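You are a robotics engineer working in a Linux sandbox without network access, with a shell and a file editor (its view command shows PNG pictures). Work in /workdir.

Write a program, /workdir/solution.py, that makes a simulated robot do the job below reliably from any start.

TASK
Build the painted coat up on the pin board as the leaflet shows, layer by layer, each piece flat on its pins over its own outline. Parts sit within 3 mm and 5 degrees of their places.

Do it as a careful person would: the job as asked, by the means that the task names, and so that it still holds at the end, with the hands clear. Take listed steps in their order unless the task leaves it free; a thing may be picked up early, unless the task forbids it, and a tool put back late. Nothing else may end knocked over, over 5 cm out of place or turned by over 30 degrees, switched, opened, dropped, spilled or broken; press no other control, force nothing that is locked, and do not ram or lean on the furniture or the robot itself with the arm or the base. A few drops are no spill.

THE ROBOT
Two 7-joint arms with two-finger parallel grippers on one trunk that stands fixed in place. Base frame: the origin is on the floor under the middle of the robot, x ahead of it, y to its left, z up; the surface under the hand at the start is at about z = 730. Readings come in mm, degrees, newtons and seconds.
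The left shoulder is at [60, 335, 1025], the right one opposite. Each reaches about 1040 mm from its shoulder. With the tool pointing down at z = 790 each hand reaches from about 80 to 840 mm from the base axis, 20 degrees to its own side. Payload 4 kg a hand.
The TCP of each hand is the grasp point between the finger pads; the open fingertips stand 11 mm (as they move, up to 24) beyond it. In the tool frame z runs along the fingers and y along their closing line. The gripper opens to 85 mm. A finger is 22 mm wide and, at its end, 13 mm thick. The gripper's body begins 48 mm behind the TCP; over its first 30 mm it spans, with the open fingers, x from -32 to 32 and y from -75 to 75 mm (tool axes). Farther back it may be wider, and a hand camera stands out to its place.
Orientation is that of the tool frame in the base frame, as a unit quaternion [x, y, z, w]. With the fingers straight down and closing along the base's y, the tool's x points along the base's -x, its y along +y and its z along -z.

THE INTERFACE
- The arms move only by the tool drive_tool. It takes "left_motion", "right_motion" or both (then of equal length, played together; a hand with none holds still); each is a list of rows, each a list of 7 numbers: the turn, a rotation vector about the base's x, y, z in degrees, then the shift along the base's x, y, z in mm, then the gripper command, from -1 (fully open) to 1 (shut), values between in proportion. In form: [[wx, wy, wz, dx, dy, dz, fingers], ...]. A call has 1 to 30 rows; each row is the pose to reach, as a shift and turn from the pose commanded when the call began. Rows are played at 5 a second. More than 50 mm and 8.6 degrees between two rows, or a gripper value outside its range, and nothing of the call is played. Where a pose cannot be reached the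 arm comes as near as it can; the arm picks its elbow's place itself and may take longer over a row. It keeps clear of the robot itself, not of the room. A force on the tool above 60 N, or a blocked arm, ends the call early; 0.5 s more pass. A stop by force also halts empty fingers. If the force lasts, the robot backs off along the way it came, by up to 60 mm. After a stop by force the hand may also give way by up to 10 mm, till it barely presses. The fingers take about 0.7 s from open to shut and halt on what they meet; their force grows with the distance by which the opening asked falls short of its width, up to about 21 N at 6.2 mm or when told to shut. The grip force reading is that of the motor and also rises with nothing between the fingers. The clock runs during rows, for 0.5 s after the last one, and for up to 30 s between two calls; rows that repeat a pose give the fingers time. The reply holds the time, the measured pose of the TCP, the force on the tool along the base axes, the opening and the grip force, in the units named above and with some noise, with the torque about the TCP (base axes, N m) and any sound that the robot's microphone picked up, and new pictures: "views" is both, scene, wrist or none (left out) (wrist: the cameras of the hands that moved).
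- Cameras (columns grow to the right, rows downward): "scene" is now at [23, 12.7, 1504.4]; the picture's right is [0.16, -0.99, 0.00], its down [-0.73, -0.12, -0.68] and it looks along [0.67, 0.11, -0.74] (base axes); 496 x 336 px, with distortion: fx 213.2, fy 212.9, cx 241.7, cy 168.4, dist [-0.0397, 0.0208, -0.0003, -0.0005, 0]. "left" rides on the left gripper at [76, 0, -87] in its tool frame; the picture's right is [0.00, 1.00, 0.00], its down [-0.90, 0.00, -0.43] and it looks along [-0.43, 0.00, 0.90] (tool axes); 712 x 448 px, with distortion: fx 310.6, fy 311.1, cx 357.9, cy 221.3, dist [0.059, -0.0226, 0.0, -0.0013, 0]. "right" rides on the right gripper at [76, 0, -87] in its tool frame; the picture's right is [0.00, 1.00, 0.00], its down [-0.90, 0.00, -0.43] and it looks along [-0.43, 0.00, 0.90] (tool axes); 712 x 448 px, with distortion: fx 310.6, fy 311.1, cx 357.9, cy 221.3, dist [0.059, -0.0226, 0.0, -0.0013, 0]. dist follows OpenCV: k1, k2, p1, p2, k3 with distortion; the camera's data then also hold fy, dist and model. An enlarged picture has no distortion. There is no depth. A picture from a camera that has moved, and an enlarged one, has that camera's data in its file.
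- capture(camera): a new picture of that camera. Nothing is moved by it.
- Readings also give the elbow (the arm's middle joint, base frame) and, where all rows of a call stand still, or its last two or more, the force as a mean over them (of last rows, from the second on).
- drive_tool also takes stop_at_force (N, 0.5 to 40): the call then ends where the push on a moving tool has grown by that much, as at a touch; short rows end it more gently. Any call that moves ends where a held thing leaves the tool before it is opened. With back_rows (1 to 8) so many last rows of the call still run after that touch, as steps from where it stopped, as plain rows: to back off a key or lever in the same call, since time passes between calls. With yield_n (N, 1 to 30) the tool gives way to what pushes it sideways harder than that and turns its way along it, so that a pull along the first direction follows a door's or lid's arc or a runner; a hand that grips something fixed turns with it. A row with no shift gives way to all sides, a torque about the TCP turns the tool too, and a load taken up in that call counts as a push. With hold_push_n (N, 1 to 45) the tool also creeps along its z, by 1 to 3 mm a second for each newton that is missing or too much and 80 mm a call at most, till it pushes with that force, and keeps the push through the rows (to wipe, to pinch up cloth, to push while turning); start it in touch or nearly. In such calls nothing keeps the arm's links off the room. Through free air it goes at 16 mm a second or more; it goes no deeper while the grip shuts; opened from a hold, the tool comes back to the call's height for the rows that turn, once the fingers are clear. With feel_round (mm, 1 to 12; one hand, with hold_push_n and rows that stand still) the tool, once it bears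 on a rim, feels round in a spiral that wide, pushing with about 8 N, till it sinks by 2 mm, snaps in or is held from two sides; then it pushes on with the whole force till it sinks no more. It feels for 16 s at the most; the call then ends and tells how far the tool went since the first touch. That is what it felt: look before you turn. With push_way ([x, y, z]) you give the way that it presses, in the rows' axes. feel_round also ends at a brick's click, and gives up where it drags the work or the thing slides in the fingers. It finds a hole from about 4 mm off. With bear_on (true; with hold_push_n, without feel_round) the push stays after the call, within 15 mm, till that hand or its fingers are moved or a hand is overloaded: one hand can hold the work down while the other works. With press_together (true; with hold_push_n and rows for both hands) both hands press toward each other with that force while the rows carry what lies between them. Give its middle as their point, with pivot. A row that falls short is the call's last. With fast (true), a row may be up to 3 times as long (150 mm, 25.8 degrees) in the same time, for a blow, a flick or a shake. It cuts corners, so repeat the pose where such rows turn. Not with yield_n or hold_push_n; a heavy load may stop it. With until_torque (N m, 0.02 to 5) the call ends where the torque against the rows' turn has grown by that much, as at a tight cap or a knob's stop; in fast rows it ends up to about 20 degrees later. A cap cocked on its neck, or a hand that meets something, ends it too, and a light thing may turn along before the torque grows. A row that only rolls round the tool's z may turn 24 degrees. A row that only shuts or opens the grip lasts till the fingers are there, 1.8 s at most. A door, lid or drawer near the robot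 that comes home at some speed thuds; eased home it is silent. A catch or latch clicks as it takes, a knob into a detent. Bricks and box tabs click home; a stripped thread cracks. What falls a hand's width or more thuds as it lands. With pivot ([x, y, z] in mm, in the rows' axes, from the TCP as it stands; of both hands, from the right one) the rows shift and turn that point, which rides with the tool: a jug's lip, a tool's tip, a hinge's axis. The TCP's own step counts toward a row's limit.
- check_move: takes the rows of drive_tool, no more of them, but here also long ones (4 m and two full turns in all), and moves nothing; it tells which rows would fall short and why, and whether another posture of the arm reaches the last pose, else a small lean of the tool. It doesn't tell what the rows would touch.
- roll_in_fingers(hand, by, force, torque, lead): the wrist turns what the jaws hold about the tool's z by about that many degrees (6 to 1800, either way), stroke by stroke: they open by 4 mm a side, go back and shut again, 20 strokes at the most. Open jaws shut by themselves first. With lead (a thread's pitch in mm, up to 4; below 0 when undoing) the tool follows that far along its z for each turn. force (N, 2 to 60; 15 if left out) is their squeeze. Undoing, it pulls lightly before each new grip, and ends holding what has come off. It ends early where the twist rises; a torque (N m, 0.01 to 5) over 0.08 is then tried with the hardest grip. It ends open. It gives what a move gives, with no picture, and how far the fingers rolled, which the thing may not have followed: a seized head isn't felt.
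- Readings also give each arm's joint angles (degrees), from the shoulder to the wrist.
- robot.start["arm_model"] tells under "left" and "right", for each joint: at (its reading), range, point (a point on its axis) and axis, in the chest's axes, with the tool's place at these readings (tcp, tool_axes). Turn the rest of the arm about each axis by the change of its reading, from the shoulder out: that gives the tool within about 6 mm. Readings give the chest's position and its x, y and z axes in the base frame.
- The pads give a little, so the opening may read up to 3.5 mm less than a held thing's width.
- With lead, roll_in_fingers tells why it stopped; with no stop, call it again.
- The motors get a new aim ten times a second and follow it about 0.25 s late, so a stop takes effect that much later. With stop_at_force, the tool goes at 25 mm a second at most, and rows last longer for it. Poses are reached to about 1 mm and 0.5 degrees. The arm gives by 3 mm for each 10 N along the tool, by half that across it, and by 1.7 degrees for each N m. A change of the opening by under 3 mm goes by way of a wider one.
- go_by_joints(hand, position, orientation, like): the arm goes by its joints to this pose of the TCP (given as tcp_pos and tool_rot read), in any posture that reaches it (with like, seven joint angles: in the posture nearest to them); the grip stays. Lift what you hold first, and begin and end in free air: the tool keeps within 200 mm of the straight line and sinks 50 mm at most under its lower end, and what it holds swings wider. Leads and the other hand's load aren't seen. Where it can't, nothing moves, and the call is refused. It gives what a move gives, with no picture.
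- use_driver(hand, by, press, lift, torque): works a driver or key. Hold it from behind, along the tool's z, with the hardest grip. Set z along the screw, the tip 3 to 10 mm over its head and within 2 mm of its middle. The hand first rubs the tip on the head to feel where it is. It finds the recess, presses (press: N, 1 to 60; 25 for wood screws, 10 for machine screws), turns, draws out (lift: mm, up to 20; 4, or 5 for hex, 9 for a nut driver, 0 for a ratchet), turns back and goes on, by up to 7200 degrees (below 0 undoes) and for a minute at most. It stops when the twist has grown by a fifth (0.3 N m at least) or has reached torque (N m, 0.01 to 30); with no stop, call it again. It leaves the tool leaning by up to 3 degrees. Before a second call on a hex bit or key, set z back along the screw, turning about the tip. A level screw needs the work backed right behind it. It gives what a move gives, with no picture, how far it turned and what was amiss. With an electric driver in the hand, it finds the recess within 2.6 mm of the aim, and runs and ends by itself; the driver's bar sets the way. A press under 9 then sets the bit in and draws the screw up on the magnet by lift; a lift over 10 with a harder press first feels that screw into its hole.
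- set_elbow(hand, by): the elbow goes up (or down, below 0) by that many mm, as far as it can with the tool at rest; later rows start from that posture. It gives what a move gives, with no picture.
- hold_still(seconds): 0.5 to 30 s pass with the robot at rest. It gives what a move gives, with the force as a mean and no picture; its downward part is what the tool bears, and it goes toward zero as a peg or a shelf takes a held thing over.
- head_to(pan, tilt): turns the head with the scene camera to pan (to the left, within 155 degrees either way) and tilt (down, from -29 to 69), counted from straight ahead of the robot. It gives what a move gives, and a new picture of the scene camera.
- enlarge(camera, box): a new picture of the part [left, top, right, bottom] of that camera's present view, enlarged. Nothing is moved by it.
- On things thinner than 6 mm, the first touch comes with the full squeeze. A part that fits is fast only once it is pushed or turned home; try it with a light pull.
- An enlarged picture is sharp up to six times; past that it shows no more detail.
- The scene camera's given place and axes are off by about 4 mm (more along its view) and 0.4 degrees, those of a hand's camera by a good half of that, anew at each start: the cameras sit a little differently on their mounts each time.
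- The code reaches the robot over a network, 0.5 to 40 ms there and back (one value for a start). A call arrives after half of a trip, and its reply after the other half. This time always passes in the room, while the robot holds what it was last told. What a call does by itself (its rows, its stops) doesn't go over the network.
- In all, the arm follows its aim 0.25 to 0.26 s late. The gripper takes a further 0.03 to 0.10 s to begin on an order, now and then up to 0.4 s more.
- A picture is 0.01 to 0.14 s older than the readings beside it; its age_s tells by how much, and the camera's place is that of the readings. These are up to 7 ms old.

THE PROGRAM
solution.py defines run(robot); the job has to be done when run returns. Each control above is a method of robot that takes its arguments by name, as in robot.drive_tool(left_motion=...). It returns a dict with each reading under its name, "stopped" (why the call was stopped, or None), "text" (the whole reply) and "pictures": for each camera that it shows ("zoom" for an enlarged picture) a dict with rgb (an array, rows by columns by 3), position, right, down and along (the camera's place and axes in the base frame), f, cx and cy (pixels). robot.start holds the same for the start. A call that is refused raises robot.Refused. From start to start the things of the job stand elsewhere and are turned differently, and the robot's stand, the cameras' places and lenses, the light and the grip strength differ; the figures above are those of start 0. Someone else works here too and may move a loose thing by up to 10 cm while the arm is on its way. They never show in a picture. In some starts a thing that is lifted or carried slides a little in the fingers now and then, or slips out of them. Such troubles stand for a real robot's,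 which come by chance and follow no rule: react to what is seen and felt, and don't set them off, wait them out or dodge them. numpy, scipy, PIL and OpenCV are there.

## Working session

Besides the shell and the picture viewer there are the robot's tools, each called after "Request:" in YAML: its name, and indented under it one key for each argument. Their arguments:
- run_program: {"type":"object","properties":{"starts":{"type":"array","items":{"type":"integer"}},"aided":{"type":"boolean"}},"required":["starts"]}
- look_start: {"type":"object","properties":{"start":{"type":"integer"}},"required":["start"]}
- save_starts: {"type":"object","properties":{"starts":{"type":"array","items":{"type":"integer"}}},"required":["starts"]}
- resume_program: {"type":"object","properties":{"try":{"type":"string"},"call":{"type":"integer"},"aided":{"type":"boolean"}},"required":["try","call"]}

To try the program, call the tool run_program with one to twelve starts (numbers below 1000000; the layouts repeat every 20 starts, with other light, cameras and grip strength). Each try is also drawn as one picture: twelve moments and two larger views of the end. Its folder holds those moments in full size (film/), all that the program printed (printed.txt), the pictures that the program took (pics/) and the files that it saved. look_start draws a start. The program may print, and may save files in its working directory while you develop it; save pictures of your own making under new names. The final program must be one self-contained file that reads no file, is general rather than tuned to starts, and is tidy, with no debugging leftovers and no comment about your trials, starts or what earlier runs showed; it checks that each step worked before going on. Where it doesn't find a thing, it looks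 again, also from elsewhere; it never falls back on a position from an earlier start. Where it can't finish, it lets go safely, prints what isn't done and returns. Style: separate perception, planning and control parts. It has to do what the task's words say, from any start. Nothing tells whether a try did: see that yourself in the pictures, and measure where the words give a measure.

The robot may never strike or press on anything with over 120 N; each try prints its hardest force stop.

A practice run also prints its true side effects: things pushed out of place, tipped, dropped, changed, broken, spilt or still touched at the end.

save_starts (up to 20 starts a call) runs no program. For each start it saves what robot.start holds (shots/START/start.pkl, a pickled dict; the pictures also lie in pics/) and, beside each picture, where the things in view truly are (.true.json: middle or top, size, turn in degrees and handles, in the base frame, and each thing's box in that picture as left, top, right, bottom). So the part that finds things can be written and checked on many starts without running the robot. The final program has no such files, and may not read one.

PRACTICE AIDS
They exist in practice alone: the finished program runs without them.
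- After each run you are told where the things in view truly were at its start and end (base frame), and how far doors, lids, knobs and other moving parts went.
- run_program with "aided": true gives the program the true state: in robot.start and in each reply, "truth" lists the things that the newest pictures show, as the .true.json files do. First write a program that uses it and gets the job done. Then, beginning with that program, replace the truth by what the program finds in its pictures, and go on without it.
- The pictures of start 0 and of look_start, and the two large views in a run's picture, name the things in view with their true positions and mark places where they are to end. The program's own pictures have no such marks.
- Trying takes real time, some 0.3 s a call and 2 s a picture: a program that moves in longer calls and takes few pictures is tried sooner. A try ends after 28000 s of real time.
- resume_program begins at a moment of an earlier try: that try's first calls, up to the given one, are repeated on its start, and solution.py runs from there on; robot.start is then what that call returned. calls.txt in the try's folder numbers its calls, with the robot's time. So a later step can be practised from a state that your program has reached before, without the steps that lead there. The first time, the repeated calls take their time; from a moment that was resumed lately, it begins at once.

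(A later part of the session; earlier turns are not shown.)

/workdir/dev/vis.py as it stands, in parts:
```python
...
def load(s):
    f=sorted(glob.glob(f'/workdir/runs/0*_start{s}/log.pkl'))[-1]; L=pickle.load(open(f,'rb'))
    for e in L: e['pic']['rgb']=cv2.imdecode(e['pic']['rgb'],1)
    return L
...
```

```bash
cd /workdir && grep -n "chestnut" runs/021_start37/log.txt | head -5; sed -n '/DROPPED chestnut/,$p' runs/021_start37/log.txt | cut -c1-260 | head -90
```

```text
3:[9] survey {'underlayer': 0.94, 'right sleeve': 0.94, 'brown skirt panel': 0.93, 'chestnut skirt panel': 0.92, 'bodice': 0.89, 'collar': 0.88, 'left sleeve': 0.86, 'belt ties': 0.67, 'belt': 0.43}
22:[49] survey {'underlayer': 0.94, 'brown skirt panel': 0.93, 'chestnut skirt panel': 0.92, 'collar': 0.88, 'bodice': 0.87, 'left sleeve': 0.83, 'right sleeve': 0.83, 'belt ties': 0.67, 'belt': 0.43}
66:[99] survey {'brown skirt panel': 0.93, 'chestnut skirt panel': 0.92, 'underlayer': 0.88, 'collar': 0.87, 'bodice': 0.86, 'right sleeve': 0.86, 'belt ties': 0.67, 'belt': 0.42}
111:[148] survey {'chestnut skirt panel': 0.92, 'brown skirt panel': 0.92, 'collar': 0.87, 'bodice': 0.87, 'underlayer': 0.73, 'belt ties': 0.68, 'belt': 0.43}
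140:[185] look_over {'chestnut skirt panel': 0.94, 'bodice': 0.9, 'collar': 0.89, 'belt ties': 0.64, 'brown skirt panel': 0.58, 'belt': 0.45}
[323] DROPPED chestnut skirt panel 40.51
[323] TROUBLE chestnut skirt panel dropped for a test 
[323] ===== chestnut skirt panel 1
[329] survey {'brown skirt panel': 0.92, 'belt ties': 0.7, 'belt': 0.43}
[332] scan by brushwork [390.44 -19.26 736.96] 0 [390.44 -19.26 745.96] 0.0
[332] scan [390.44 -19.26 736.96] 0 []
[332] scan [390.44 -19.26 736.96] 1 [(0.66, array([ 403., -137.,  746.])), (0.48, array([ 383., -127.,  782.]))]
[333]       steadied 0.88 0.79 [ 0.67 -0.72 -2.97 -1.44 -1.38  0.21]
[333]    measure #75 chestnut skirt panel BACK q 0.88 seen 0.84 [ 401.7  -138.53  742.96] tilt 2.0 [ 401.7  -138.53  742.96]
[333]       hue 0.03
[337] look_over {'brown skirt panel': 0.96}
[338]       steadied 0.93 0.86 [ 0.19  0.15 -1.45  2.43  1.1   0.33]
[338]    measure #76 chestnut skirt panel BACK q 0.86 seen 1.00 [ 400.75 -137.72  745.92] tilt 0.0 [ 400.75 -137.72  745.92]
[338]       hue 0.03
[338] grasp right 37.38 3.5 4.41 [402.09  29.28 762.92 151.82  -0.01 -44.99] [448.68  49.17 792.96 142.82  -0.   -45.  ]
[340]       steadied 0.97 0.96 [-0.21 -0.   -0.21  0.07  0.18  0.  ]
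[340]    measure #77 chestnut skirt panel BACK q 0.96 seen 0.83 [ 399.88 -138.03  745.96] tilt 0.1 [ 399.88 -138.03  745.96]
[340]       hue 0.03
[343]    settle [ 0.19 -0.17 -0.36 -0.12 -0.1  -0.07] 2
[344]    at grasp [-0.71 -1.07  0.34  0.4  -0.1  -0.04] 44.4
[345]    gripped 37.38 36.9
[346] lay_down [314.63 105.65 736.95] [536.37  55.88 809.78 124.19  -0.53  54.89] slant 80.0 drop 0.01
[351] ===== chestnut skirt panel 2
[355] look_over {'chestnut skirt panel': 0.94}
[356]       steadied 0.94 0.93 [-0.    0.08  0.46 -0.56  0.55 -0.06]
[356]    measure #78 chestnut skirt panel q 0.93 seen 1.00 [332.13 109.51 745.95] tilt 0.0 [332.13 109.51 745.95]
[356] grasp right 37.38 5.0 0.58 [519.42  58.68 761.88 119.97   0.01  -0.03] [443.02  49.84 791.9  298.15  -0.    -0.  ]
[357]    TEXT right hand out of reach, approached as far as the arm can: row 26 (row 26: joint 7 at its end (1 is at the shoulder); short by 1.0 mm and 3.0 degrees)
[357] TROUBLE chestnut skirt panel the right arm fell short 
[357] ===== chestnut skirt panel 3
[360] look_over {'chestnut skirt panel': 0.93}
[361]       steadied 0.94 0.92 [-0.16  0.01  0.11  0.4  -0.7   0.17]
[361]    measure #79 chestnut skirt panel q 0.92 seen 1.00 [332.13 109.36 745.94] tilt 0.0 [332.13 109.36 745.94]
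[361] grasp right 36.99 5.0 2.0 [513.35  59.83 761.91 118.84  -0.     0.02] [448.84  48.49 791.94 299.49   0.    -0.  ]
[362]    TEXT right hand out of reach, approached as far as the arm can: row 10 (row 10: joint 7 at its end (1 is at the shoulder); short by 6.0 mm and 5.0 degrees)
[362] TROUBLE chestnut skirt panel the right arm fell short 
[362] ===== chestnut skirt panel 4
[364]    TEXT right hand out of reach, approached as far as the arm can: row 3 (row 3: joint 6, 7 at its end (1 is at the shoulder); short by 6.0 mm and 5.0 degrees)
[364] TROUBLE chestnut skirt panel the right arm fell short 
[364] ===== chestnut skirt panel 5
[364] TROUBLE chestnut skirt panel row 1 steps farther than a row can; nothing moved Traceback (most recent call last):
  File "solution.py", line 1858, in persist
    self.recover()
    ~~~~~~~~~~~~^^
  File "solution.py", line 1841, in recover
    arm.rise(scene)
    ~~~~~~~~^^^^^^^
  File "solution.py", line 1321, in rise
    self.drive([at(top, top[:3, 3] - (0.0, 0.0, way * (1.0 - share ** 2)))
    ~~~~~~~~~~^^^^^^^^^^^^^^^^^^^^^^^^^^^^^^^^^^^^^^^^^^^^^^^^^^^^^^^^^^^^
                for share in np.linspace(0.0, 1.0, int(way / 7.0) + 2)[1:]])
                ^^^^^^^^^^^^^^^^^^^^^^^^^^^^^^^^^^^^^^^^^^^^^^^^^^^^^^^^^^^^
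  File "solution.py", line 1272, in drive
    if not all(self.play(tools[k:k + 30], **options) for k in range(0, len(tools), 30)):
           ~~~^^^^^^^^^^^^^^^^^^^^^^^^^^^^^^^^^^^^^^^^^^^^^^^^^^^^^^^^^^^^^^^^^^^^^^^^^
  File "solution.py", line 1272, in <genexpr>
    if not all(self.play(tools[k:k + 30], **options) for k in range(0, len(tools), 30)):
               ~~~~~~~~~^^^^^^^^^^^^^^^^^^^^^^^^^^^^
  File "solution.py", line 1258, in play
    reply = self.robot.drive_tool(**{self.side + "_motion": rows}, **options)
  File "solution.py", line 1914, in f
    rep = getattr(s.r, n)(**k); e = dict(rep)
    return self._answer()
           ~~~~~~~~~~~~^^
Refused: row 1 steps farther than a row can; nothing moved

[364] ===== chestnut skirt panel 6
[364] TROUBLE chestnut skirt panel row 1 steps farther than a row can; nothing moved Traceback (most recent call last):
  File "solution.py", line 1858, in persist
    self.recover()
    ~~~~~~~~~~~~^^
  File "solution.py", line 1841, in recover
    arm.rise(scene)
    ~~~~~~~~^^^^^^^
  File "solution.py", line 1321, in rise
    self.drive([at(top, top[:3, 3] - (0.0, 0.0, way * (1.0 - share ** 2)))
    ~~~~~~~~~~^^^^^^^^^^^^^^^^^^^^^^^^^^^^^^^^^^^^^^^^^^^^^^^^^^^^^^^^^^^^
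                for share in np.linspace(0.0, 1.0, int(way / 7.0) + 2)[1:]])
                ^^^^^^^^^^^^^^^^^^^^^^^^^^^^^^^^^^^^^^^^^^^^^^^^^^^^^^^^^^^^
  File "solution.py", line 1272, in drive
    if not all(self.play(tools[k:k + 30], **options) for k in range(0, len(tools), 30)):
           ~~~^^^^^^^^^^^^^^^^^^^^^^^^^^^^^^^^^^^^^^^^^^^^^^^^^^^^^^^^^^^^^^^^^^^^^^^^^
  File "solution.py", line 1272, in <genexpr>
    if not all(self.play(tools[k:k + 30], **options) for k in range(0, len(tools), 30)):
               ~~~~~~~~~^^^^^^^^^^^^^^^^^^^^^^^^^^^^
  File "solution.py", line 1258, in play
    reply = self.robot.drive_tool(**{self.side + "_motion": rows}, **options)
```

```bash
cd /workdir && sed -n '/DROPPED underlayer/,$p' runs/021_start23/log.txt | cut -c1-220 | head -70; cat dev/r2.py dev/sh.py dev/rp.py
```

```text
[154] DROPPED underlayer 56.5
[154] TROUBLE underlayer dropped for a test 
[154] ===== underlayer 1
[161] survey {'chestnut skirt panel': 0.91, 'brown skirt panel': 0.9, 'collar': 0.89, 'bodice': 0.84, 'belt': 0.67, 'belt ties': 0.58}
[163] scan [590.78 -20.25 737.04] 0 [(0.44, array([585., -19., 746.])), (0.32, array([600.,  44., 746.])), (0.31, array([581., -18., 782.]))]
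[164]       steadied 0.14 0.03 [  1.03  -9.88 -10.65 -34.9   10.04   2.31]
[164]    measure #34 underlayer q 0.14 seen 1.00 [578.44 -16.6  747.39] tilt 36.3 [578.44 -16.6  747.39]
[165]       steadied 0.25 0.1 [ -2.01   5.95 -14.64  -4.56  12.62   1.85]
[165]    measure #35 underlayer q 0.25 seen 0.85 [605.82  39.99 752.41] tilt 13.4 [605.82  39.99 752.41]
[166]       steadied 0.17 0.03 [ -4.58 -19.56  27.27  47.62 -17.07   4.08]
[166]    measure #36 underlayer q 0.17 seen 0.95 [573.   -20.04 785.31] tilt 50.6 [573.   -20.04 785.31]
[166] scan [590.78 -20.25 737.04] 1 []
[169] scan [590.35 159.75 737.02] 0 [(0.36, array([631., 128., 746.]))]
[170]       steadied 0.09 0.03 [ 1.4  -2.45  0.01 45.51  0.84  6.21]
[170]    measure #37 underlayer q 0.09 seen 0.91 [630.96 126.26 746.05] tilt 45.5 [630.96 126.26 746.05]
[170] scan [590.35 159.75 737.02] 1 []
[173] scan [ 591.21 -200.25  737.07] 0 []
[173] scan [ 591.21 -200.25  737.07] 1 []
[176] scan [589.92 339.75 737.  ] 0 []
[176] scan [589.92 339.75 737.  ] 1 []
[179] scan [ 591.64 -380.25  737.09] 0 []
[179] scan [ 591.64 -380.25  737.09] 1 []
[179] TROUBLE underlayer it was not found 
[179] ===== underlayer 2
[185] survey {'brown skirt panel': 0.91, 'chestnut skirt panel': 0.89, 'collar': 0.89, 'bodice': 0.82, 'belt': 0.66, 'belt ties': 0.59}
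[188] scan [590.78 -20.25 737.04] 0 [(0.35, array([631., 126., 746.]))]
[189]       steadied 0.24 0.04 [12.23 -5.88 -0.17 15.6  21.28 -3.76]
[189]    measure #38 underlayer q 0.24 seen 0.40 [640.   126.09 745.88] tilt 26.4 [640.   126.09 745.88]
[189] scan [590.78 -20.25 737.04] 1 []
[193] scan [590.35 159.75 737.02] 0 []
[193] scan [590.35 159.75 737.02] 1 []
[196] scan [ 591.21 -200.25  737.07] 0 []
[196] scan [ 591.21 -200.25  737.07] 1 []
[199] scan [589.92 339.75 737.  ] 0 []
[199] scan [589.92 339.75 737.  ] 1 [(0.4, array([452., 418., 746.]))]
[200]       steadied 0.06 0.01 [  5.23  -1.11   8.7  -28.15  14.18  -0.32]
[200]    measure #39 underlayer BACK q 0.06 seen 0.79 [455.17 416.12 746.74] tilt 31.5 [455.17 416.12 746.74]
[203] scan [ 591.64 -380.25  737.09] 0 []
[203] scan [ 591.64 -380.25  737.09] 1 []
[203] TROUBLE underlayer it was not found 
[203] ===== underlayer 3
[209] survey {'brown skirt panel': 0.91, 'chestnut skirt panel': 0.91, 'collar': 0.88, 'bodice': 0.84, 'belt': 0.66, 'belt ties': 0.59}
[211] scan [590.78 -20.25 737.04] 0 [(0.38, array([585., -18., 746.])), (0.35, array([633., 119., 746.])), (0.31, array([584.,  -6., 782.]))]
[212]       steadied 0.09 0.02 [  3.98  -6.28 -10.22  38.61 -15.27   4.93]
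[212]    measure #40 underlayer q 0.09 seen 1.00 [582.94 -16.23 747.82] tilt 41.5 [582.94 -16.23 747.82]
[213]       steadied 0.18 0.03 [16.4  -4.54  0.07 43.99 21.41  3.88]
[213]    measure #41 underlayer q 0.18 seen 0.44 [630.66 117.91 746.11] tilt 48.9 [630.66 117.91 746.11]
[214]       steadied 0.12 0.02 [  0.09  -4.84  23.88 -59.07  -8.43  -8.22]
[214]    measure #42 underlayer q 0.12 seen 1.00 [578.72  -3.85 781.93] tilt 59.6 [578.72  -3.85 781.93]
[214] scan [590.78 -20.25 737.04] 1 []
[217] scan [590.35 159.75 737.02] 0 [(0.39, array([611.,  48., 746.]))]
[218]       steadied 0.16 0.02 [  3.26   5.   -12.05 -23.88  -6.15   4.72]
[218]    measure #43 underlayer q 0.16 seen 0.90 [607.35  40.72 745.99] tilt 24.6 [607.35  40.72 745.99]
[218] scan [590.35 159.75 737.02] 1 []
[221] scan [ 591.21 -200.25  737.07] 0 []
[221] scan [ 591.21 -200.25  737.07] 1 []
[224] scan [589.92 339.75 737.  ] 0 []
[224] scan [589.92 339.75 737.  ] 1 []
[227] scan [ 591.64 -380.25  737.09] 0 []
[227] scan [ 591.64 -380.25  737.09] 1 []
[227] TROUBLE underlayer it was not found 
[227] ===== underlayer 4
[233] survey {'chestnut skirt panel': 0.91, 'brown skirt panel': 0.9, 'collar': 0.89, 'bodice': 0.84, 'belt': 0.67, 'belt ties': 0.59}
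[235] scan [590.78 -20.25 737.04] 0 [(0.42, array([585., -19., 746.])), (0.33, array([600.,  44., 746.])), (0.3, array([581., -18., 782.]))]
[236]       steadied 0.13 0.06 [  8.72  -7.82  -8.21 -25.17  26.42  11.02]
[236]    measure #44 underlayer q 0.13 seen 0.98 [585.25 -15.73 749.84] tilt 36.4 [585.25 -15.73 749.84]
[237]       steadied 0.25 0.1 [ -2.13   6.37 -15.01  -4.81  12.46   1.91]
[237]    measure #45 underlayer q 0.25 seen 0.86 [605.83  40.18 752.03] tilt 13.4 [605.83  40.18 752.03]
[238]       steadied 0.16 0.03 [ -4.33 -18.93  26.83  47.98 -16.02   4.55]
[238]    measure #46 underlayer q 0.16 seen 0.91 [573.24 -20.14 784.88] tilt 50.6 [573.24 -20.14 784.88]
from ld import *
st,REC=pickle.load(open(glob.glob('/workdir/runs/%s*'%sys.argv[1])[0]+'/rec.pkl','rb'))
for i,(n,k,e) in enumerate(REC):
    if n!='drive_tool' or not int(sys.argv[2])<=i+1<int(sys.argv[3]): continue
    for h in('left','right'):
        if h+'_motion' in k:
            r=np.array(k[h+'_motion'][-1]); print(i+1,h[0],len(k[h+'_motion']),'row',np.r_[r[3:6],r[:3]],'pos',e[h+'_tcp_pos'],'F',e[h+'_ft_force'],'T',e[h+'_wrist_torque'],e[h+'_gripper_width'],e[h+'_grip_force'],k.get('stop_at_force'),bool(e['stopped']))
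import sys,glob,cv2,numpy as np
run=glob.glob('/workdir/runs/%s*'%sys.argv[1])[0]; cols=int(sys.argv[2]); W=int(sys.argv[3]); ims=[]
for n in sys.argv[4:]:
    if n[0]=='@': run=glob.glob('/workdir/runs/%s*'%n[1:])[0]; continue
    f=glob.glob(run+'/v%03d_*'%int(n))[0] if n.isdigit() else glob.glob(run+'/'+n)[0]; im=cv2.imread(f); s=min(W/im.shape[1],W*.8/im.shape[0]); im=cv2.resize(im,None,fx=s,fy=s,interpolation=cv2.INTER_AREA)
    c=np.zeros((int(W*.8)+1,W+1,3),np.uint8); c[:im.shape[0],:im.shape[1]]=im; cv2.putText(c,n,(4,18),0,.6,(0,255,255),2); ims.append(c)
while len(ims)%cols: ims.append(ims[0]*0)
cv2.imwrite('/workdir/dev/a.png',np.vstack([np.hstack(ims[i:i+cols]) for i in range(0,len(ims),cols)]))
# usage: rp.py RUN cols width call1 call2 ... : raw pictures of recorded calls -> dev/a.png
import sys,glob,pickle,cv2,numpy as np
run=glob.glob('/workdir/runs/%s*'%sys.argv[1])[0]; cols=int(sys.argv[2]); W=int(sys.argv[3]); ims=[]
R=pickle.load(open(run+'/rec.pkl','rb'))[1]
for n in sys.argv[4:]:
    if n[0]=='@': run=glob.glob('/workdir/runs/%s*'%n[1:])[0]; R=pickle.load(open(run+'/rec.pkl','rb'))[1]; continue
    im=cv2.imdecode(list(R[int(n)-1][2]['pictures'].values())[0]['rgb'],1)[...,::-1]; s=min(W/im.shape[1],W*.66/im.shape[0]); im=cv2.resize(im,None,fx=s,fy=s,interpolation=cv2.INTER_AREA)
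    c=np.zeros((int(W*.66)+1,W+1,3),np.uint8); c[:im.shape[0],:im.shape[1]]=im; cv2.putText(c,n,(4,18),0,.6,(0,255,255),2); ims.append(c)
while len(ims)%cols: ims.append(ims[0]*0)
cv2.imwrite('/workdir/dev/a.png',np.vstack([np.hstack(ims[i:i+cols]) for i in range(0,len(ims),cols)]))
```

```bash
cd /workdir && grep -nE "marks|measure .*underlayer|in_hand .*underlayer" runs/021_start23/log.txt | head -12 | cut -c1-160; cd dev; python rp.py 021_start23 2 700 163 164 165 217; cat ld.py | head -40
python - <<'E'
import pickle,glob,numpy as np
np.set_printoptions(precision=1,suppress=True,linewidth=200)
st,R=pickle.load(open('/workdir/runs/021_start37/rec.pkl','rb'))
for i,(n,k,e) in enumerate(R):
    if n=='drive_tool' and 'right_motion' in k and (i>325 or i%10==0): print(i+1,len(k['right_motion']),e['right_tcp_pos'],e['right_joint angles'],e['right_elbow'])
print({k:v for k,v in st['arm_model']['right'].items()})
E
```

```text
10:[34]    marks 629
31:[59]    measure #6 underlayer q 0.76 seen 1.00 [646.61 137.44 746.03] tilt 0.0 [646.61 137.44 746.03]
61:[89]    marks 505
63:[90]    measure #17 underlayer q 0.89 seen 0.65 [646.55 136.85 746.02] tilt 0.1 [646.55 136.85 746.02]
83:[116]    measure #22 underlayer q 0.56 seen 1.00 [646.23 137.18 746.03] tilt 0.0 [646.23 137.18 746.03]
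109:[142]    measure #31 underlayer q 0.74 seen 1.00 [646.49 137.48 746.02] tilt 0.1 [646.49 137.48 746.02]
112:[144]    measure #32 underlayer q 0.83 seen 0.80 [646.69 137.35 746.03] tilt 0.1 [646.69 137.35 746.03]
117:[150]    in_hand #33 underlayer q 0.84 seen 0.62 [646.48 137.04 746.01] tilt 0.1 [-0.2  -0.31 -0.02 -0.01 -0.04  0.15] 44.9 
124:[164]    measure #34 underlayer q 0.14 seen 1.00 [578.44 -16.6  747.39] tilt 36.3 [578.44 -16.6  747.39]
126:[165]    measure #35 underlayer q 0.25 seen 0.85 [605.82  39.99 752.41] tilt 13.4 [605.82  39.99 752.41]
128:[166]    measure #36 underlayer q 0.17 seen 0.95 [573.   -20.04 785.31] tilt 50.6 [573.   -20.04 785.31]
132:[170]    measure #37 underlayer q 0.09 seen 0.91 [630.96 126.26 746.05] tilt 45.5 [630.96 126.26 746.05]
import os; os.environ["OPENBLAS_NUM_THREADS"]="1"
import sys,glob,pickle,time,os
for f in sorted(glob.glob('/workdir/src/[0-9]_*.py')): exec(compile(open(f).read(),f,'exec'))
note=lambda *a:None; show=note
np.set_printoptions(precision=2,suppress=True,linewidth=220)
from vis import sheet,load,STARTS
TN=dict(zip(['left olive sleeve','right olive sleeve','olive underlayer','chestnut bodice','violet collar','chestnut checked skirt panel','brown checked skirt panel','cream belt','cream belt ties'],PIECES))
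def tpose(t):
    p=TN[t['name']]; c=(p.polygon.min(0)+p.polygon.max(0))/2
    return shift(*t['centre'])@turn(z=t['yaw'])@shift(-c[0],-c[1],4.5)
def toolpose(e):
    M=shift(*e['p']); M[:3,:3]=Rotation.from_quat(e['q']).as_matrix(); return M
MOUNT0=frame((0,1,0),(-0.902,0,-0.4317),(-0.4317,0,0.902),(75.6,0,-87))
def draw(view,rgb,items):
    im=rgb.copy()
    for o,pose,col in items:
        for u in view.pixels(apply(pose,np.concatenate([e.points for e in o]))):
            if abs(u).max()<5000: cv2.circle(im,(int(round(u[0]*4)),int(round(u[1]*4))),4,col,-1,cv2.LINE_AA,2)
    return im

NAMED={p.name:p for p in PIECES}
def mkview(v):
    rgb=cv2.imdecode(v['pic']['rgb'],1); w=View(dict(v['pic'],rgb=rgb),v['pose'],v['tint']); w.hidden=cv2.imdecode(v['hidden'],0); w.rgb=rgb; return w
def views(prefix,tags=None,names=None):
    for f in sorted(glob.glob('/workdir/runs/%s*/views.pkl'%prefix)):
        for v in pickle.load(open(f,'rb')):
            if (tags is None or v['tag'] in tags) and (names is None or v['piece'] in names): v['run']=f.split('/')[-2]; yield v
91 1 [348.1, 203.3, 828.2] [53.9, 52.5, -16.3, 67.1, 14.8, 61.8, -70.9] [260.6, -63.5, 1278.7]
101 2 [372.0, 167.9, 899.2] [51.8, 45.6, -12.9, 66.3, 10.4, 69.3, -97.4] [251.4, -96.2, 1317.8]
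111 10 [339.3, 162.0, 834.3] [55.4, 55.2, -17.6, 61.5, 19.3, 76.9, -72.1] [260.4, -49.7, 1267.4]
121 8 [359.7, -63.6, 772.1] [29.6, 38.7, -16.6, 114.9, 21.4, 28.9, -63.5] [289.8, -206.8, 1350.4]
141 12 [411.8, -19.6, 828.4] [27.7, 38.4, -20.7, 99.1, 17.8, 45.4, -61.3] [295.4, -213.4, 1356.6]
161 6 [410.9, -19.8, 831.2] [4.4, 57.6, -68.5, 98.0, 58.2, 67.6, 85.8] [413.0, -314.0, 1255.0]
171 1 [411.2, -19.2, 816.1] [4.9, 58.9, -67.1, 98.2, 59.3, 66.3, 85.5] [418.2, -307.9, 1248.2]
191 3 [425.1, -365.2, 760.4] [-6.2, 36.7, -1.0, 121.8, 2.4, 21.5, -111.2] [309.6, -362.1, 1362.5]
211 13 [469.2, -197.5, 781.6] [-0.4, 36.6, -20.3, 121.8, 35.1, 12.7, -81.6] [309.0, -337.9, 1363.8]
221 8 [418.3, -2.4, 805.5] [11.9, 44.9, -45.1, 109.3, 56.4, 35.5, -41.9] [348.1, -278.8, 1326.4]
241 5 [418.4, -2.1, 829.3] [10.0, 42.9, -47.9, 107.9, 51.8, 38.4, -37.2] [340.0, -287.2, 1334.6]
251 13 [435.5, -246.4, 775.9] [-26.4, 55.2, -62.1, 116.6, 65.2, 53.2, 41.2] [364.8, -489.1, 1271.1]
271 14 [461.8, -123.0, 774.3] [-10.5, 64.7, -68.7, 103.5, 68.3, 65.4, 53.5] [426.9, -409.1, 1210.0]
281 14 [520.5, -123.7, 829.3] [2.4, 58.1, -51.4, 76.8, 44.4, 78.9, -7.4] [412.0, -318.1, 1251.6]
301 8 [472.4, -26.8, 797.5] [11.4, 57.8, -42.6, 77.8, 30.1, 67.0, -53.2] [405.7, -266.1, 1250.9]
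321 1 [426.7, -155.6, 830.9] [-3.3, 38.0, -42.2, 110.5, 35.6, 45.3, -57.3] [316.5, -351.4, 1359.9]
336 18 [397.4, -131.7, 897.1] [5.2, 26.3, -34.5, 108.7, 18.9, 51.0, -109.6] [241.9, -318.5, 1404.0]
339 16 [411.9, -138.4, 827.8] [-2.5, 69.2, -49.6, 69.0, 19.9, 96.4, -42.6] [453.3, -353.8, 1180.2]
341 13 [410.5, -139.5, 776.0] [-1.8, 73.4, -47.0, 69.4, 21.7, 91.9, -41.0] [462.0, -352.0, 1149.5]
342 1 [410.6, -139.5, 776.4] [-1.8, 73.3, -47.1, 69.4, 21.7, 91.9, -41.0] [462.0, -352.0, 1149.5]
343 1 [409.7, -138.5, 777.3] [-1.8, 73.2, -47.1, 69.6, 21.6, 91.8, -41.1] [462.4, -350.0, 1150.0]
344 10 [410.6, -137.6, 762.6] [-1.5, 75.0, -47.3, 68.8, 22.9, 91.4, -41.6] [463.4, -346.1, 1137.5]
345 3 [410.6, -137.5, 762.7] [-1.5, 75.0, -47.3, 68.8, 22.9, 91.4, -41.7] [463.4, -346.1, 1137.5]
346 10 [411.6, -137.6, 831.5] [-2.3, 68.8, -49.6, 68.9, 19.7, 96.8, -43.1] [448.3, -355.5, 1181.7]
347 20 [359.7, 108.8, 875.1] [78.7, 43.9, -7.5, 107.9, 79.7, 61.0, -147.3] [120.7, -48.4, 1328.3]
348 17 [360.1, 108.8, 809.0] [80.1, 52.7, -5.6, 107.8, 85.1, 59.4, -157.2] [122.8, -1.7, 1281.3]
349 3 [359.9, 108.8, 809.0] [80.1, 52.7, -5.7, 107.8, 85.1, 59.4, -157.2] [122.8, -1.7, 1281.3]
350 16 [285.3, 108.4, 862.1] [86.4, 45.7, -10.4, 108.5, 74.5, 66.4, -152.2] [82.9, -30.6, 1321.5]
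351 1 [285.6, 108.4, 862.0] [86.4, 45.7, -10.4, 108.4, 74.4, 66.5, -152.2] [83.1, -30.5, 1318.7]
352 1 [285.6, 108.4, 862.0] [86.4, 45.7, -10.4, 108.4, 74.4, 66.4, -152.2] [83.1, -30.5, 1318.7]
353 30 [321.1, 102.1, 898.8] [74.9, 35.7, 27.0, 88.1, 161.3, -60.6, -74.4] [130.7, -90.9, 1365.9]
354 2 [321.3, 101.8, 899.1] [76.1, 36.0, 28.5, 87.9, 161.1, -61.0, -72.8] [128.4, -91.1, 1362.9]
357 30 [328.3, 108.5, 832.3] [96.2, 85.8, 108.4, 91.0, 94.8, -108.2, -175.5] [27.4, 89.6, 1050.0]
358 1 [328.4, 108.3, 834.6] [96.7, 83.1, 105.2, 90.9, 97.3, -105.1, -170.9] [25.1, 87.0, 1069.0]
359 10 [327.4, 103.2, 899.2] [98.1, 69.8, 99.2, 88.1, 110.1, -98.9, -128.0] [15.2, 65.6, 1165.6]
362 12 [320.0, 105.5, 839.3] [96.4, 88.1, 112.9, 92.0, 93.1, -112.7, -175.4] [27.9, 90.4, 1031.5]
363 1 [321.3, 105.0, 845.1] [96.7, 85.3, 110.2, 91.8, 95.6, -110.0, -170.5] [23.8, 89.5, 1054.8]
364 10 [322.0, 105.9, 849.8] [94.7, 89.9, 117.6, 91.2, 90.9, -117.4, -175.3] [38.6, 92.2, 1022.9]
{'at': [32.24, 31.38, 60.31, 87.15, -27.65, 77.5, -149.49], 'range': [[-175.0, 175.0], [-126.0, 126.0], [-175.0, 175.0], [2.0, 145.0], [-175.0, 175.0], [-117.0, 117.0], [-175.0, 175.0]], 'point': [[60.0, -330.0, -128.4], [62.9, -334.5, 0.0], [158.9, -281.5, 179.6], [253.9, -217.8, 356.3], [431.7, -315.8, 308.6], [521.0, -368.0, 285.8], [521.3, -367.9, 118.3]], 'axis': [[0.0, 0.0, 1.0], [-0.5335, 0.8458, 0.0], [-0.4404, -0.2778, -0.8537], [0.3631, 0.8146, -0.4524], [-0.842, 0.4948, 0.2152], [0.5068, 0.8621, 0.0008], [-0.0016, 0.0, 1.0]], 'slides': [False, False, False, False, False, False, False], 'tcp': [521.6, -367.9, -23.7], 'tool_axes': [[-1.0, -0.001, -0.0016], [-0.001, 1.0, 0.0], [0.0016, 0.0, -1.0]]}
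```

View /workdir/dev/a.png

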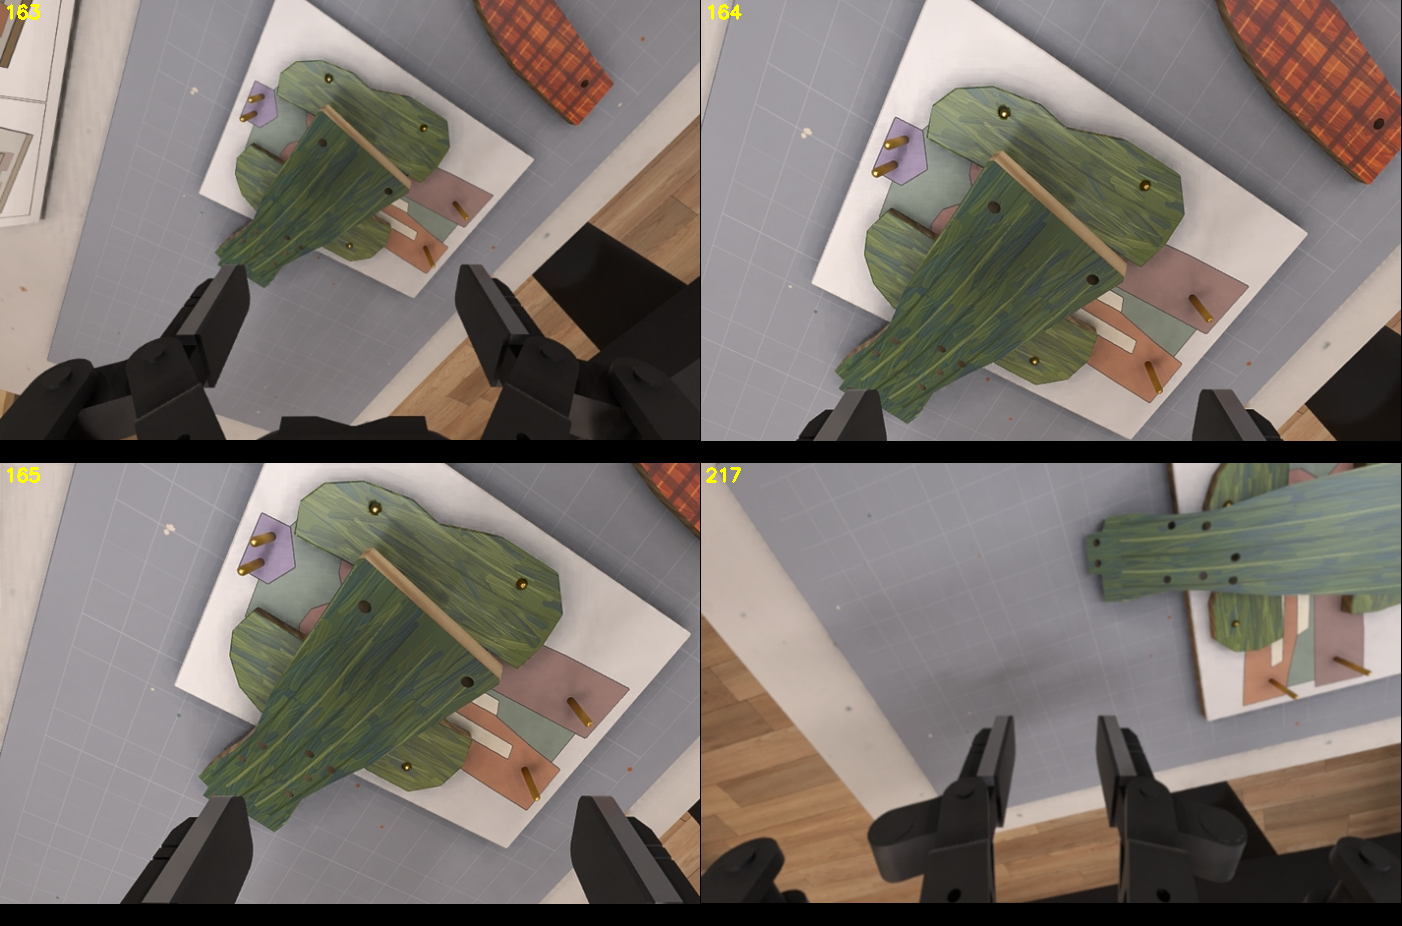

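```bash
cd /workdir && sed -n '/DROPPED belt [0-9]/,/===== belt ties 0/p' runs/021_start21/log.txt | grep -v -E "steadied|sink" | cut -c1-200 | head -150; python - <<'E'
import pickle,glob,numpy as np
np.set_printoptions(precision=1,suppress=True,linewidth=200)
for r in ('021_start37','021_start21','021_start26'):
  st,R=pickle.load(open('/workdir/runs/%s/rec.pkl'%r,'rb'))
  for h in('left','right'):
    J=[e[h+'_joint angles'] for n,k,e in R if n=='drive_tool' and h+'_motion' in k and abs(e[h+'_tcp_pos'][2]-980)<6 and abs(e[h+'_tcp_pos'][1])>500]
    print(r,h,np.array(J)[:4])
E
```

```text
[411] DROPPED belt 29.07
[411] TROUBLE belt dropped for a test 
[411] ===== belt 1
[417] survey {'belt ties': 0.57, 'belt': 0.39}
[419] look_over {}
[420]    measure #93 belt q 0.40 seen 1.00 [ 537.64 -119.84  751.65] tilt 37.2 [ 537.64 -119.84  751.65]
[422] scan [492.44 -19.81 738.3 ] 0 [(0.28, array([552., -62., 747.])), (0.26, array([548., -62., 783.]))]
[423]    measure #94 belt q 0.28 seen 1.00 [550.79 -63.25 750.91] tilt 48.2 [550.79 -63.25 750.91]
[424]    measure #95 belt q 0.23 seen 1.00 [551.89 -61.08 783.22] tilt 36.6 [551.89 -61.08 783.22]
[424] scan [492.44 -19.81 738.3 ] 1 []
[424] scan [492.44 -19.81 738.3 ] 2 [(0.23, array([528., -97., 747.]))]
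[425]    measure #96 belt EDGE q 0.74 seen 0.82 [528.83 -99.64 748.47] tilt 48.8 [529.03 -97.82 764.99]
[425]       hue 0.04
[427] look_over {'belt': 0.42}
[428]    measure #97 belt EDGE q 0.71 seen 1.00 [ 529.54 -101.18  758.93] tilt 34.2 [528.76 -99.74 752.99]
[428]       hue -0.04
[431] scan [492.71 160.19 738.28] 0 []
[431] scan [492.71 160.19 738.28] 1 [(0.46, array([323., 402., 747.])), (0.41, array([311., 407., 747.])), (0.36, array([529., 403., 747.]))]
[432]    measure #98 belt BACK q 0.73 seen 0.41 [325.35 409.94 750.88] tilt 6.5 [325.35 409.94 750.88]
[433]    measure #99 belt BACK q 0.67 seen 0.54 [309.65 410.8  750.1 ] tilt 9.0 [309.65 410.8  750.1 ]
[434]    measure #100 belt BACK q 0.40 seen 0.83 [525.12 409.46 750.68] tilt 24.8 [525.12 409.46 750.68]
[434] scan [492.71 160.19 738.28] 2 [(0.28, array([325., 401., 747.])), (0.24, array([337., 399., 747.])), (0.22, array([529., 401., 747.]))]
[435]    measure #101 belt EDGE q 0.85 seen 0.46 [324.89 409.07 751.41] tilt 29.1 [320.76 418.   744.99]
[435]       hue 0.1
[436]    measure #102 belt EDGE q 0.02 seen 0.41 [338.09 401.2  747.85] tilt 30.1 [336.44 405.02 744.99]
[437]    measure #103 belt EDGE q 0.49 seen 0.86 [526.79 409.31 751.15] tilt 31.1 [528.38 417.88 744.99]
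[440] scan [ 492.18 -199.81  738.32] 0 []
[440] scan [ 492.18 -199.81  738.32] 1 [(0.47, array([405., -31., 747.])), (0.26, array([470., -79., 747.])), (0.4, array([427., -67., 783.]))]
[441]    measure #104 belt BACK q 0.49 seen 0.94 [407.1  -29.52 749.8 ] tilt 44.0 [407.1  -29.52 749.8 ]
[442]    measure #105 belt BACK q 0.36 seen 0.94 [426.42 -62.78 785.2 ] tilt 35.6 [426.42 -62.78 785.2 ]
[443]    measure #106 belt BACK q 0.44 seen 0.93 [470.39 -77.47 754.66] tilt 17.0 [470.39 -77.47 754.66]
[443] scan [ 492.18 -199.81  738.32] 2 [(0.48, array([404., -31., 747.])), (0.39, array([419., -29., 747.])), (0.33, array([470., -79., 747.])), (0.49, array([427., -67., 783.])), (0.2, array([ 458., 
[444]    measure #107 belt EDGE q 0.59 seen 0.88 [426.82 -64.33 784.64] tilt 42.2 [417.93 -43.83 764.99]
[445]    measure #108 belt EDGE q 0.63 seen 0.96 [404.04 -25.75 742.12] tilt 46.3 [414.74 -49.06 764.99]
[445]       hue 0.04
[447] look_over {}
[448]    measure #109 belt EDGE q 0.69 seen 1.00 [414.06 -53.61 768.93] tilt 35.1 [413.33 -52.77 764.99]
[448]       hue 0.24
[451]    side #110 belt EDGE q 1.00 seen 1.00 [413.33 -52.77 764.99] tilt 0.0 1.0 [np.float64(0.17536611199378968)]
[454]    side #111 belt EDGE q 1.00 seen 1.00 [413.33 -52.77 764.99] tilt 0.0 -1.0 [np.float64(0.17536611199378968), np.float64(0.1769465172290801)]
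[454] TROUBLE belt there is no room to take it 
[454] ===== belt 2
[458] look_over {}
[459]    measure #112 belt EDGE q 0.65 seen 1.00 [412.9  -50.58 766.8 ] tilt 43.9 [408.38 -44.96 791.99]
[459]       hue 0.24
[462]    side #113 belt EDGE q 1.00 seen 1.00 [408.38 -44.96 791.99] tilt 0.0 1.0 [np.float64(0.2530001300573349)]
[465]    side #114 belt EDGE q 1.00 seen 1.00 [408.38 -44.96 791.99] tilt 0.0 -1.0 [np.float64(0.2530001300573349), np.float64(0.27196890473365787)]
[466] grasp left 46.75 5.0 3.2 [508.63 -46.84 801.33 139.66  -0.    52.  ] [575.97 -38.   795.64  37.98  -0.    52.  ]
[468]    measure #115 belt EDGE q 0.57 seen 1.00 [411.72 -41.67 788.82] tilt 39.9 [411.64 -41.08 791.99]
[468] TROUBLE belt it was not where it had been seen 
[468] ===== belt 3
[472] look_over {}
[473]    measure #116 belt EDGE q 0.63 seen 1.00 [416.02 -39.5  799.58] tilt 25.5 [414.56 -40.76 791.99]
[473]       hue 0.31
[475]    side #117 belt EDGE q 1.00 seen 1.00 [414.56 -40.76 791.99] tilt 0.0 1.0 [np.float64(0.19838194906711573)]
[478]    side #118 belt EDGE q 1.00 seen 1.00 [414.56 -40.76 791.99] tilt 0.0 -1.0 [np.float64(0.19838194906711573), np.float64(0.251459290087223)]
[478] grasp right 46.75 5.0 3.36 [454.95  38.83 801.33  50.11   0.   -52.  ] [552.69  34.8  795.64 145.19  -0.   -52.  ]
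[480]    measure #119 belt EDGE q 0.82 seen 1.00 [418.42 -56.05 796.41] tilt 17.9 [419.29 -40.88 791.99]
[480]       hue 0.43
[480] TROUBLE belt it was not where it had been seen 
[480] ===== belt 4
[483] look_over {}
[484]    measure #120 belt EDGE q 0.49 seen 1.00 [418.38 -41.82 794.78] tilt 19.7 [417.86 -41.2  791.99]
[486] scan [419.29 -40.88 791.99] 0 [(0.22, array([490., -76., 747.])), (0.21, array([517., -72., 747.])), (0.21, array([508., -74., 783.])), (0.2, array([493., -77., 783.]))]
[487]    measure #121 belt q 0.41 seen 1.00 [485.4  -78.86 747.28] tilt 61.6 [485.4  -78.86 747.28]
[488]    measure #122 belt q 0.33 seen 1.00 [503.14 -73.39 784.51] tilt 39.8 [503.14 -73.39 784.51]
[489]    measure #123 belt q 0.54 seen 1.00 [509.01 -71.   746.01] tilt 64.2 [509.01 -71.   746.01]
[489] scan [419.29 -40.88 791.99] 1 []
[489] scan [419.29 -40.88 791.99] 2 []
[494] survey {'belt ties': 0.59, 'belt': 0.38}
[496] look_over {}
[497]    measure #124 belt q 0.28 seen 1.00 [ 529.12 -101.45  749.74] tilt 30.8 [ 529.12 -101.45  749.74]
[499] scan [490.56 -19.68 738.3 ] 0 [(0.27, array([547., -65., 747.])), (0.26, array([550., -61., 783.]))]
[500]    measure #125 belt q 0.27 seen 1.00 [547.5  -65.77 745.3 ] tilt 43.9 [547.5  -65.77 745.3 ]
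[501]    measure #126 belt q 0.24 seen 1.00 [552.32 -60.7  783.47] tilt 40.3 [552.32 -60.7  783.47]
[501] scan [490.56 -19.68 738.3 ] 1 []
[501] scan [490.56 -19.68 738.3 ] 2 [(0.23, array([529., -97., 747.]))]
[502]    measure #127 belt EDGE q 0.74 seen 0.80 [528.98 -99.49 748.49] tilt 48.9 [529.07 -97.73 764.99]
[502]       hue 0.03
[504] look_over {'belt': 0.39}
[505]    measure #128 belt EDGE q 0.71 seen 1.00 [ 529.53 -101.08  759.01] tilt 33.6 [528.77 -99.63 752.99]
[505]       hue -0.1
[508] scan [490.84 160.32 738.29] 0 []
[508] scan [490.84 160.32 738.29] 1 [(0.44, array([308., 407., 747.])), (0.36, array([507., 403., 747.]))]
[509]    measure #129 belt BACK q 0.69 seen 0.46 [306.68 411.13 750.2 ] tilt 11.3 [306.68 411.13 750.2 ]
[510]    measure #130 belt BACK q 0.32 seen 0.72 [500.03 409.9  751.47] tilt 12.8 [500.03 409.9  751.47]
[510] scan [490.84 160.32 738.29] 2 [(0.24, array([492., 418., 747.]))]
[511]    measure #131 belt EDGE q 0.02 seen 0.63 [494.87 416.26 746.7 ] tilt 45.1 [495.08 418.63 744.99]
[514] scan [ 490.28 -199.68  738.31] 0 [(0.22, array([310.,  59., 747.])), (0.23, array([338.,  14., 783.]))]
[515]    measure #132 belt q 0.30 seen 0.99 [339.88  16.32 784.26] tilt 24.7 [339.88  16.32 784.26]
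[516]    measure #133 belt q 0.29 seen 0.88 [305.64  54.53 746.65] tilt 44.0 [305.64  54.53 746.65]
[516] scan [ 490.28 -199.68  738.31] 1 [(0.44, array([390., -32., 747.])), (0.4, array([411., -31., 747.])), (0.39, array([413., -68., 783.]))]
[517]    measure #134 belt BACK q 0.40 seen 1.00 [388.23 -30.48 749.04] tilt 46.7 [388.23 -30.48 749.04]
[518]    measure #135 belt BACK q 0.51 seen 1.00 [407.66 -30.5  749.86] tilt 51.3 [407.66 -30.5  749.86]
[519]    measure #136 belt BACK q 0.29 seen 1.00 [415.93 -71.36 788.92] tilt 48.7 [415.93 -71.36 788.92]
[519] scan [ 490.28 -199.68  738.31] 2 [(0.47, array([390., -32., 747.])), (0.38, array([411., -31., 747.])), (0.32, array([465., -80., 747.])), (0.49, array([413., -68., 783.])), (0.4, array([431., -
[520]    measure #137 belt EDGE q 0.61 seen 1.00 [411.58 -68.48 785.22] tilt 50.0 [401.21 -47.73 764.99]
[520]       hue 0.05
[522] look_over {}
[523]    measure #138 belt EDGE q 0.58 seen 1.00 [402.3  -46.53 765.11] tilt 19.7 [407.18 -52.65 791.99]
[526] scan [491.12 340.32 738.27] 0 []
[526] scan [491.12 340.32 738.27] 1 [(0.41, array([384., 417., 747.])), (0.36, array([370., 415., 747.]))]
[527]    measure #139 belt BACK q 0.43 seen 0.59 [382.51 416.02 747.97] tilt 47.1 [382.51 416.02 747.97]
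[528]    measure #140 belt BACK q 0.37 seen 0.81 [374.73 420.55 747.86] tilt 29.0 [374.73 420.55 747.86]
[528] scan [491.12 340.32 738.27] 2 [(0.38, array([379., 426., 747.])), (0.24, array([373., 417., 747.]))]
[529]    measure #141 belt EDGE q 0.01 seen 0.58 [380.48 424.62 746.78] tilt 44.9 [379.6  425.79 744.99]
[530]    measure #142 belt EDGE q 0.02 seen 0.92 [371.75 416.64 747.61] tilt 27.1 [370.37 418.27 744.99]
[533] scan [ 490.   -379.68  738.32] 0 []
[533] scan [ 490.   -379.68  738.32] 1 [(0.3, array([ 470., -131.,  783.]))]
[534]    measure #143 belt BACK q 0.26 seen 1.00 [ 470.6  -131.01  783.54] tilt 42.3 [ 470.6  -131.01  783.54]
[534] scan [ 490.   -379.68  738.32] 2 [(0.26, array([ 472., -131.,  783.]))]
[535]    measure #144 belt EDGE q 0.43 seen 1.00 [ 471.08 -133.39  782.05] tilt 19.8 [469.23 -86.35 752.99]
[535] TROUBLE belt it was not found 
[535] ===== belt 5
[541] survey {'belt ties': 0.57, 'belt': 0.36}
[543] look_over {'belt': 0.5}
[544]    measure #145 belt q 0.99 seen 1.00 [ 526.41 -105.05  753.93] tilt 27.3 [ 526.41 -105.05  753.93]
[544]       hue -0.12
[544]    marks 25
[544] grasp right 13.94 5.0 5.69 [516.87  24.62 771.12 280.95  15.71  10.4 ] [541.73  34.82 808.31 238.16  -0.   -12.  ]
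[546]    measure #146 belt q 0.98 seen 1.00 [ 526.21 -104.37  756.51] tilt 28.2 [ 526.21 -104.37  756.51]
[546]       hue -0.1
[546]    marks 24
[547]    settle [ 0.05 -0.1   0.98 -0.   -0.27 -0.18] 0
[548]    at grasp [-0.35 -0.3   0.18 -0.14  0.19 -0.11] 24.5
[549]    gripped 13.94 13.1
[550]    in_hand #147 belt q 0.86 seen 0.58 [ 526.88 -104.59  756.5 ] tilt 28.3 [ 0.67 -0.22 -0.01  0.05  0.04  0.56] 13.1 
[553]    in_hand #148 belt q 0.77 seen 0.59 [505.16 -19.89 814.11] tilt 0.3 [ 0.2  -0.24 -0.09 -0.17 -0.22 -0.48] 13.1 
[554]    board #149  q 0.97 seen 0.25 [480.42 -19.57 750.29] tilt 0.0 [ 0.16  0.14 -0.01 -0.01 -0.01 -0.02]
[557]    in_hand #150 belt q 0.88 seen 0.59 [504.66 -16.78 802.85] tilt 2.2 [-0.38  2.16  2.37  1.82 -0.08  0.02] 13.1 SLID
[558]    board #151  q 0.95 seen 0.27 [480.27 -19.63 750.3 ] tilt 0.0 [-0.15 -0.06 -0.   -0.01 -0.01 -0.  ]
[559]    settle [-0.07 -0.31 -0.17 -0.07 -0.01 -0.28] 1
[559]    ready 11.0 0.36
[562]    DOWN belt 0 [-0.57  0.26  1.49  0.07  0.16  0.29]
[563]    in_hand #152 belt q 0.86 seen 0.57 [505.08 -14.63 792.41] tilt 2.8 [-0.1   4.34  4.62  2.66  0.09 -0.27] 13.1 SLID
[565]    DOWN belt 1 [-2.48  0.08  4.96  0.12  0.44  0.12]
[566]    in_hand #153 belt q 0.86 seen 0.56 [504.88 -15.86 792.79] tilt 3.2 [-0.11  1.2   1.52  2.75  0.22 -0.07] 13.1 SLID
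[568]    DOWN belt 2 [-3.56  0.03  5.58  0.22  0.66  0.09]
[569]    in_hand #154 belt q 0.89 seen 0.55 [504.52 -16.35 791.99] tilt 2.6 [-0.43 -0.37  0.1   1.93  0.21  0.22] 13.1 SLID
[575]    board #155  q 0.95 seen 0.31 [480.54 -22.31 750.23] tilt 0.0 [ 0.27 -2.68 -0.08  0.   -0.01 -0.38]
[576]    placed #156 belt q 0.74 seen 1.00 [505.29 -22.36 789.06] tilt 1.0 [ 0.1   0.02  2.75  0.86 -0.55  0.45] 3.18
[576] TROUBLE belt there is no room to press it down 
[576] ===== belt 6
[579] look_over {}
[580]    measure #157 belt q 0.98 seen 1.00 [505.42 -23.15 788.64] tilt 1.6 [505.42 -23.15 788.64]
[580]       hue -0.14
[580]    marks 31
[582]    board #158  q 0.97 seen 0.27 [480.45 -22.32 750.22] tilt 0.0 [-0.09 -0.02 -0.08  0.   -0.   -0.02]
[583]    placed #159 belt q 0.88 seen 1.00 [505.44 -22.62 788.99] tilt 0.8 [ 0.34 -0.22  2.69  0.72 -0.3   0.89] 3.02
[583] TROUBLE belt there is no room to press it down 
021_start37 left [[-22.   15.2  17.4 102.1  -5.   63.1   6.3]
 [ -0.2  18.4  46.6 102.6 -14.5  65.2  16.4]
 [  0.2  18.7  47.6 102.4 -15.1  65.5  17.2]
 [  2.8  19.6  51.5 102.5 -17.   65.9  19.2]]
021_start37 right [[-12.9  16.2  29.5 102.1  -8.8  64.   10. ]
 [-41.3  15.8  -6.9 100.9   2.1  63.5  -1.2]
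 [-41.1  15.9  -6.8 100.8   2.1  63.7  -1.3]
 [-44.1  15.9 -10.6 101.    3.   63.2  -2.3]]
021_start21 left [[-11.1  16.5  32.2 102.1 -10.   64.3  11.8]
 [  2.1  19.3  50.6 102.7 -16.5  65.7  18.8]
 [  3.2  19.8  52.  102.6 -16.8  65.7  19. ]
 [  6.4  21.4  57.8 102.5 -19.8  67.1  22.8]]
021_start21 right [[-51.7  16.9 -20.5 100.7   6.3  63.7  -5.7]
 [-68.5  21.  -44.2 100.1  15.9  65.2 -15.2]
 [-68.8  20.8 -44.4 100.3  15.8  65.1 -15.5]
 [-69.4  21.3 -45.3 100.1  16.3  65.3 -16.1]]
021_start26 left [[-43.6  15.9  -9.9 101.    3.2  63.5  -2.2]
 [-13.8  16.   28.  101.8  -8.2  64.4   9.2]
 [ -5.6  17.3  39.3 102.5 -12.   64.3  13.6]
 [  2.2  19.6  50.7 102.4 -16.4  65.8  18.7]]
021_start26 right [[-25.9  15.4  12.8 101.5  -3.9  63.6   5.2]
 [-49.   16.6 -16.9 100.8   5.2  63.3  -4.2]
 [-49.2  16.3 -17.1 101.1   5.2  63.3  -4.6]
 [-48.7  16.5 -16.2 100.4   4.8  63.8  -3.9]]
```

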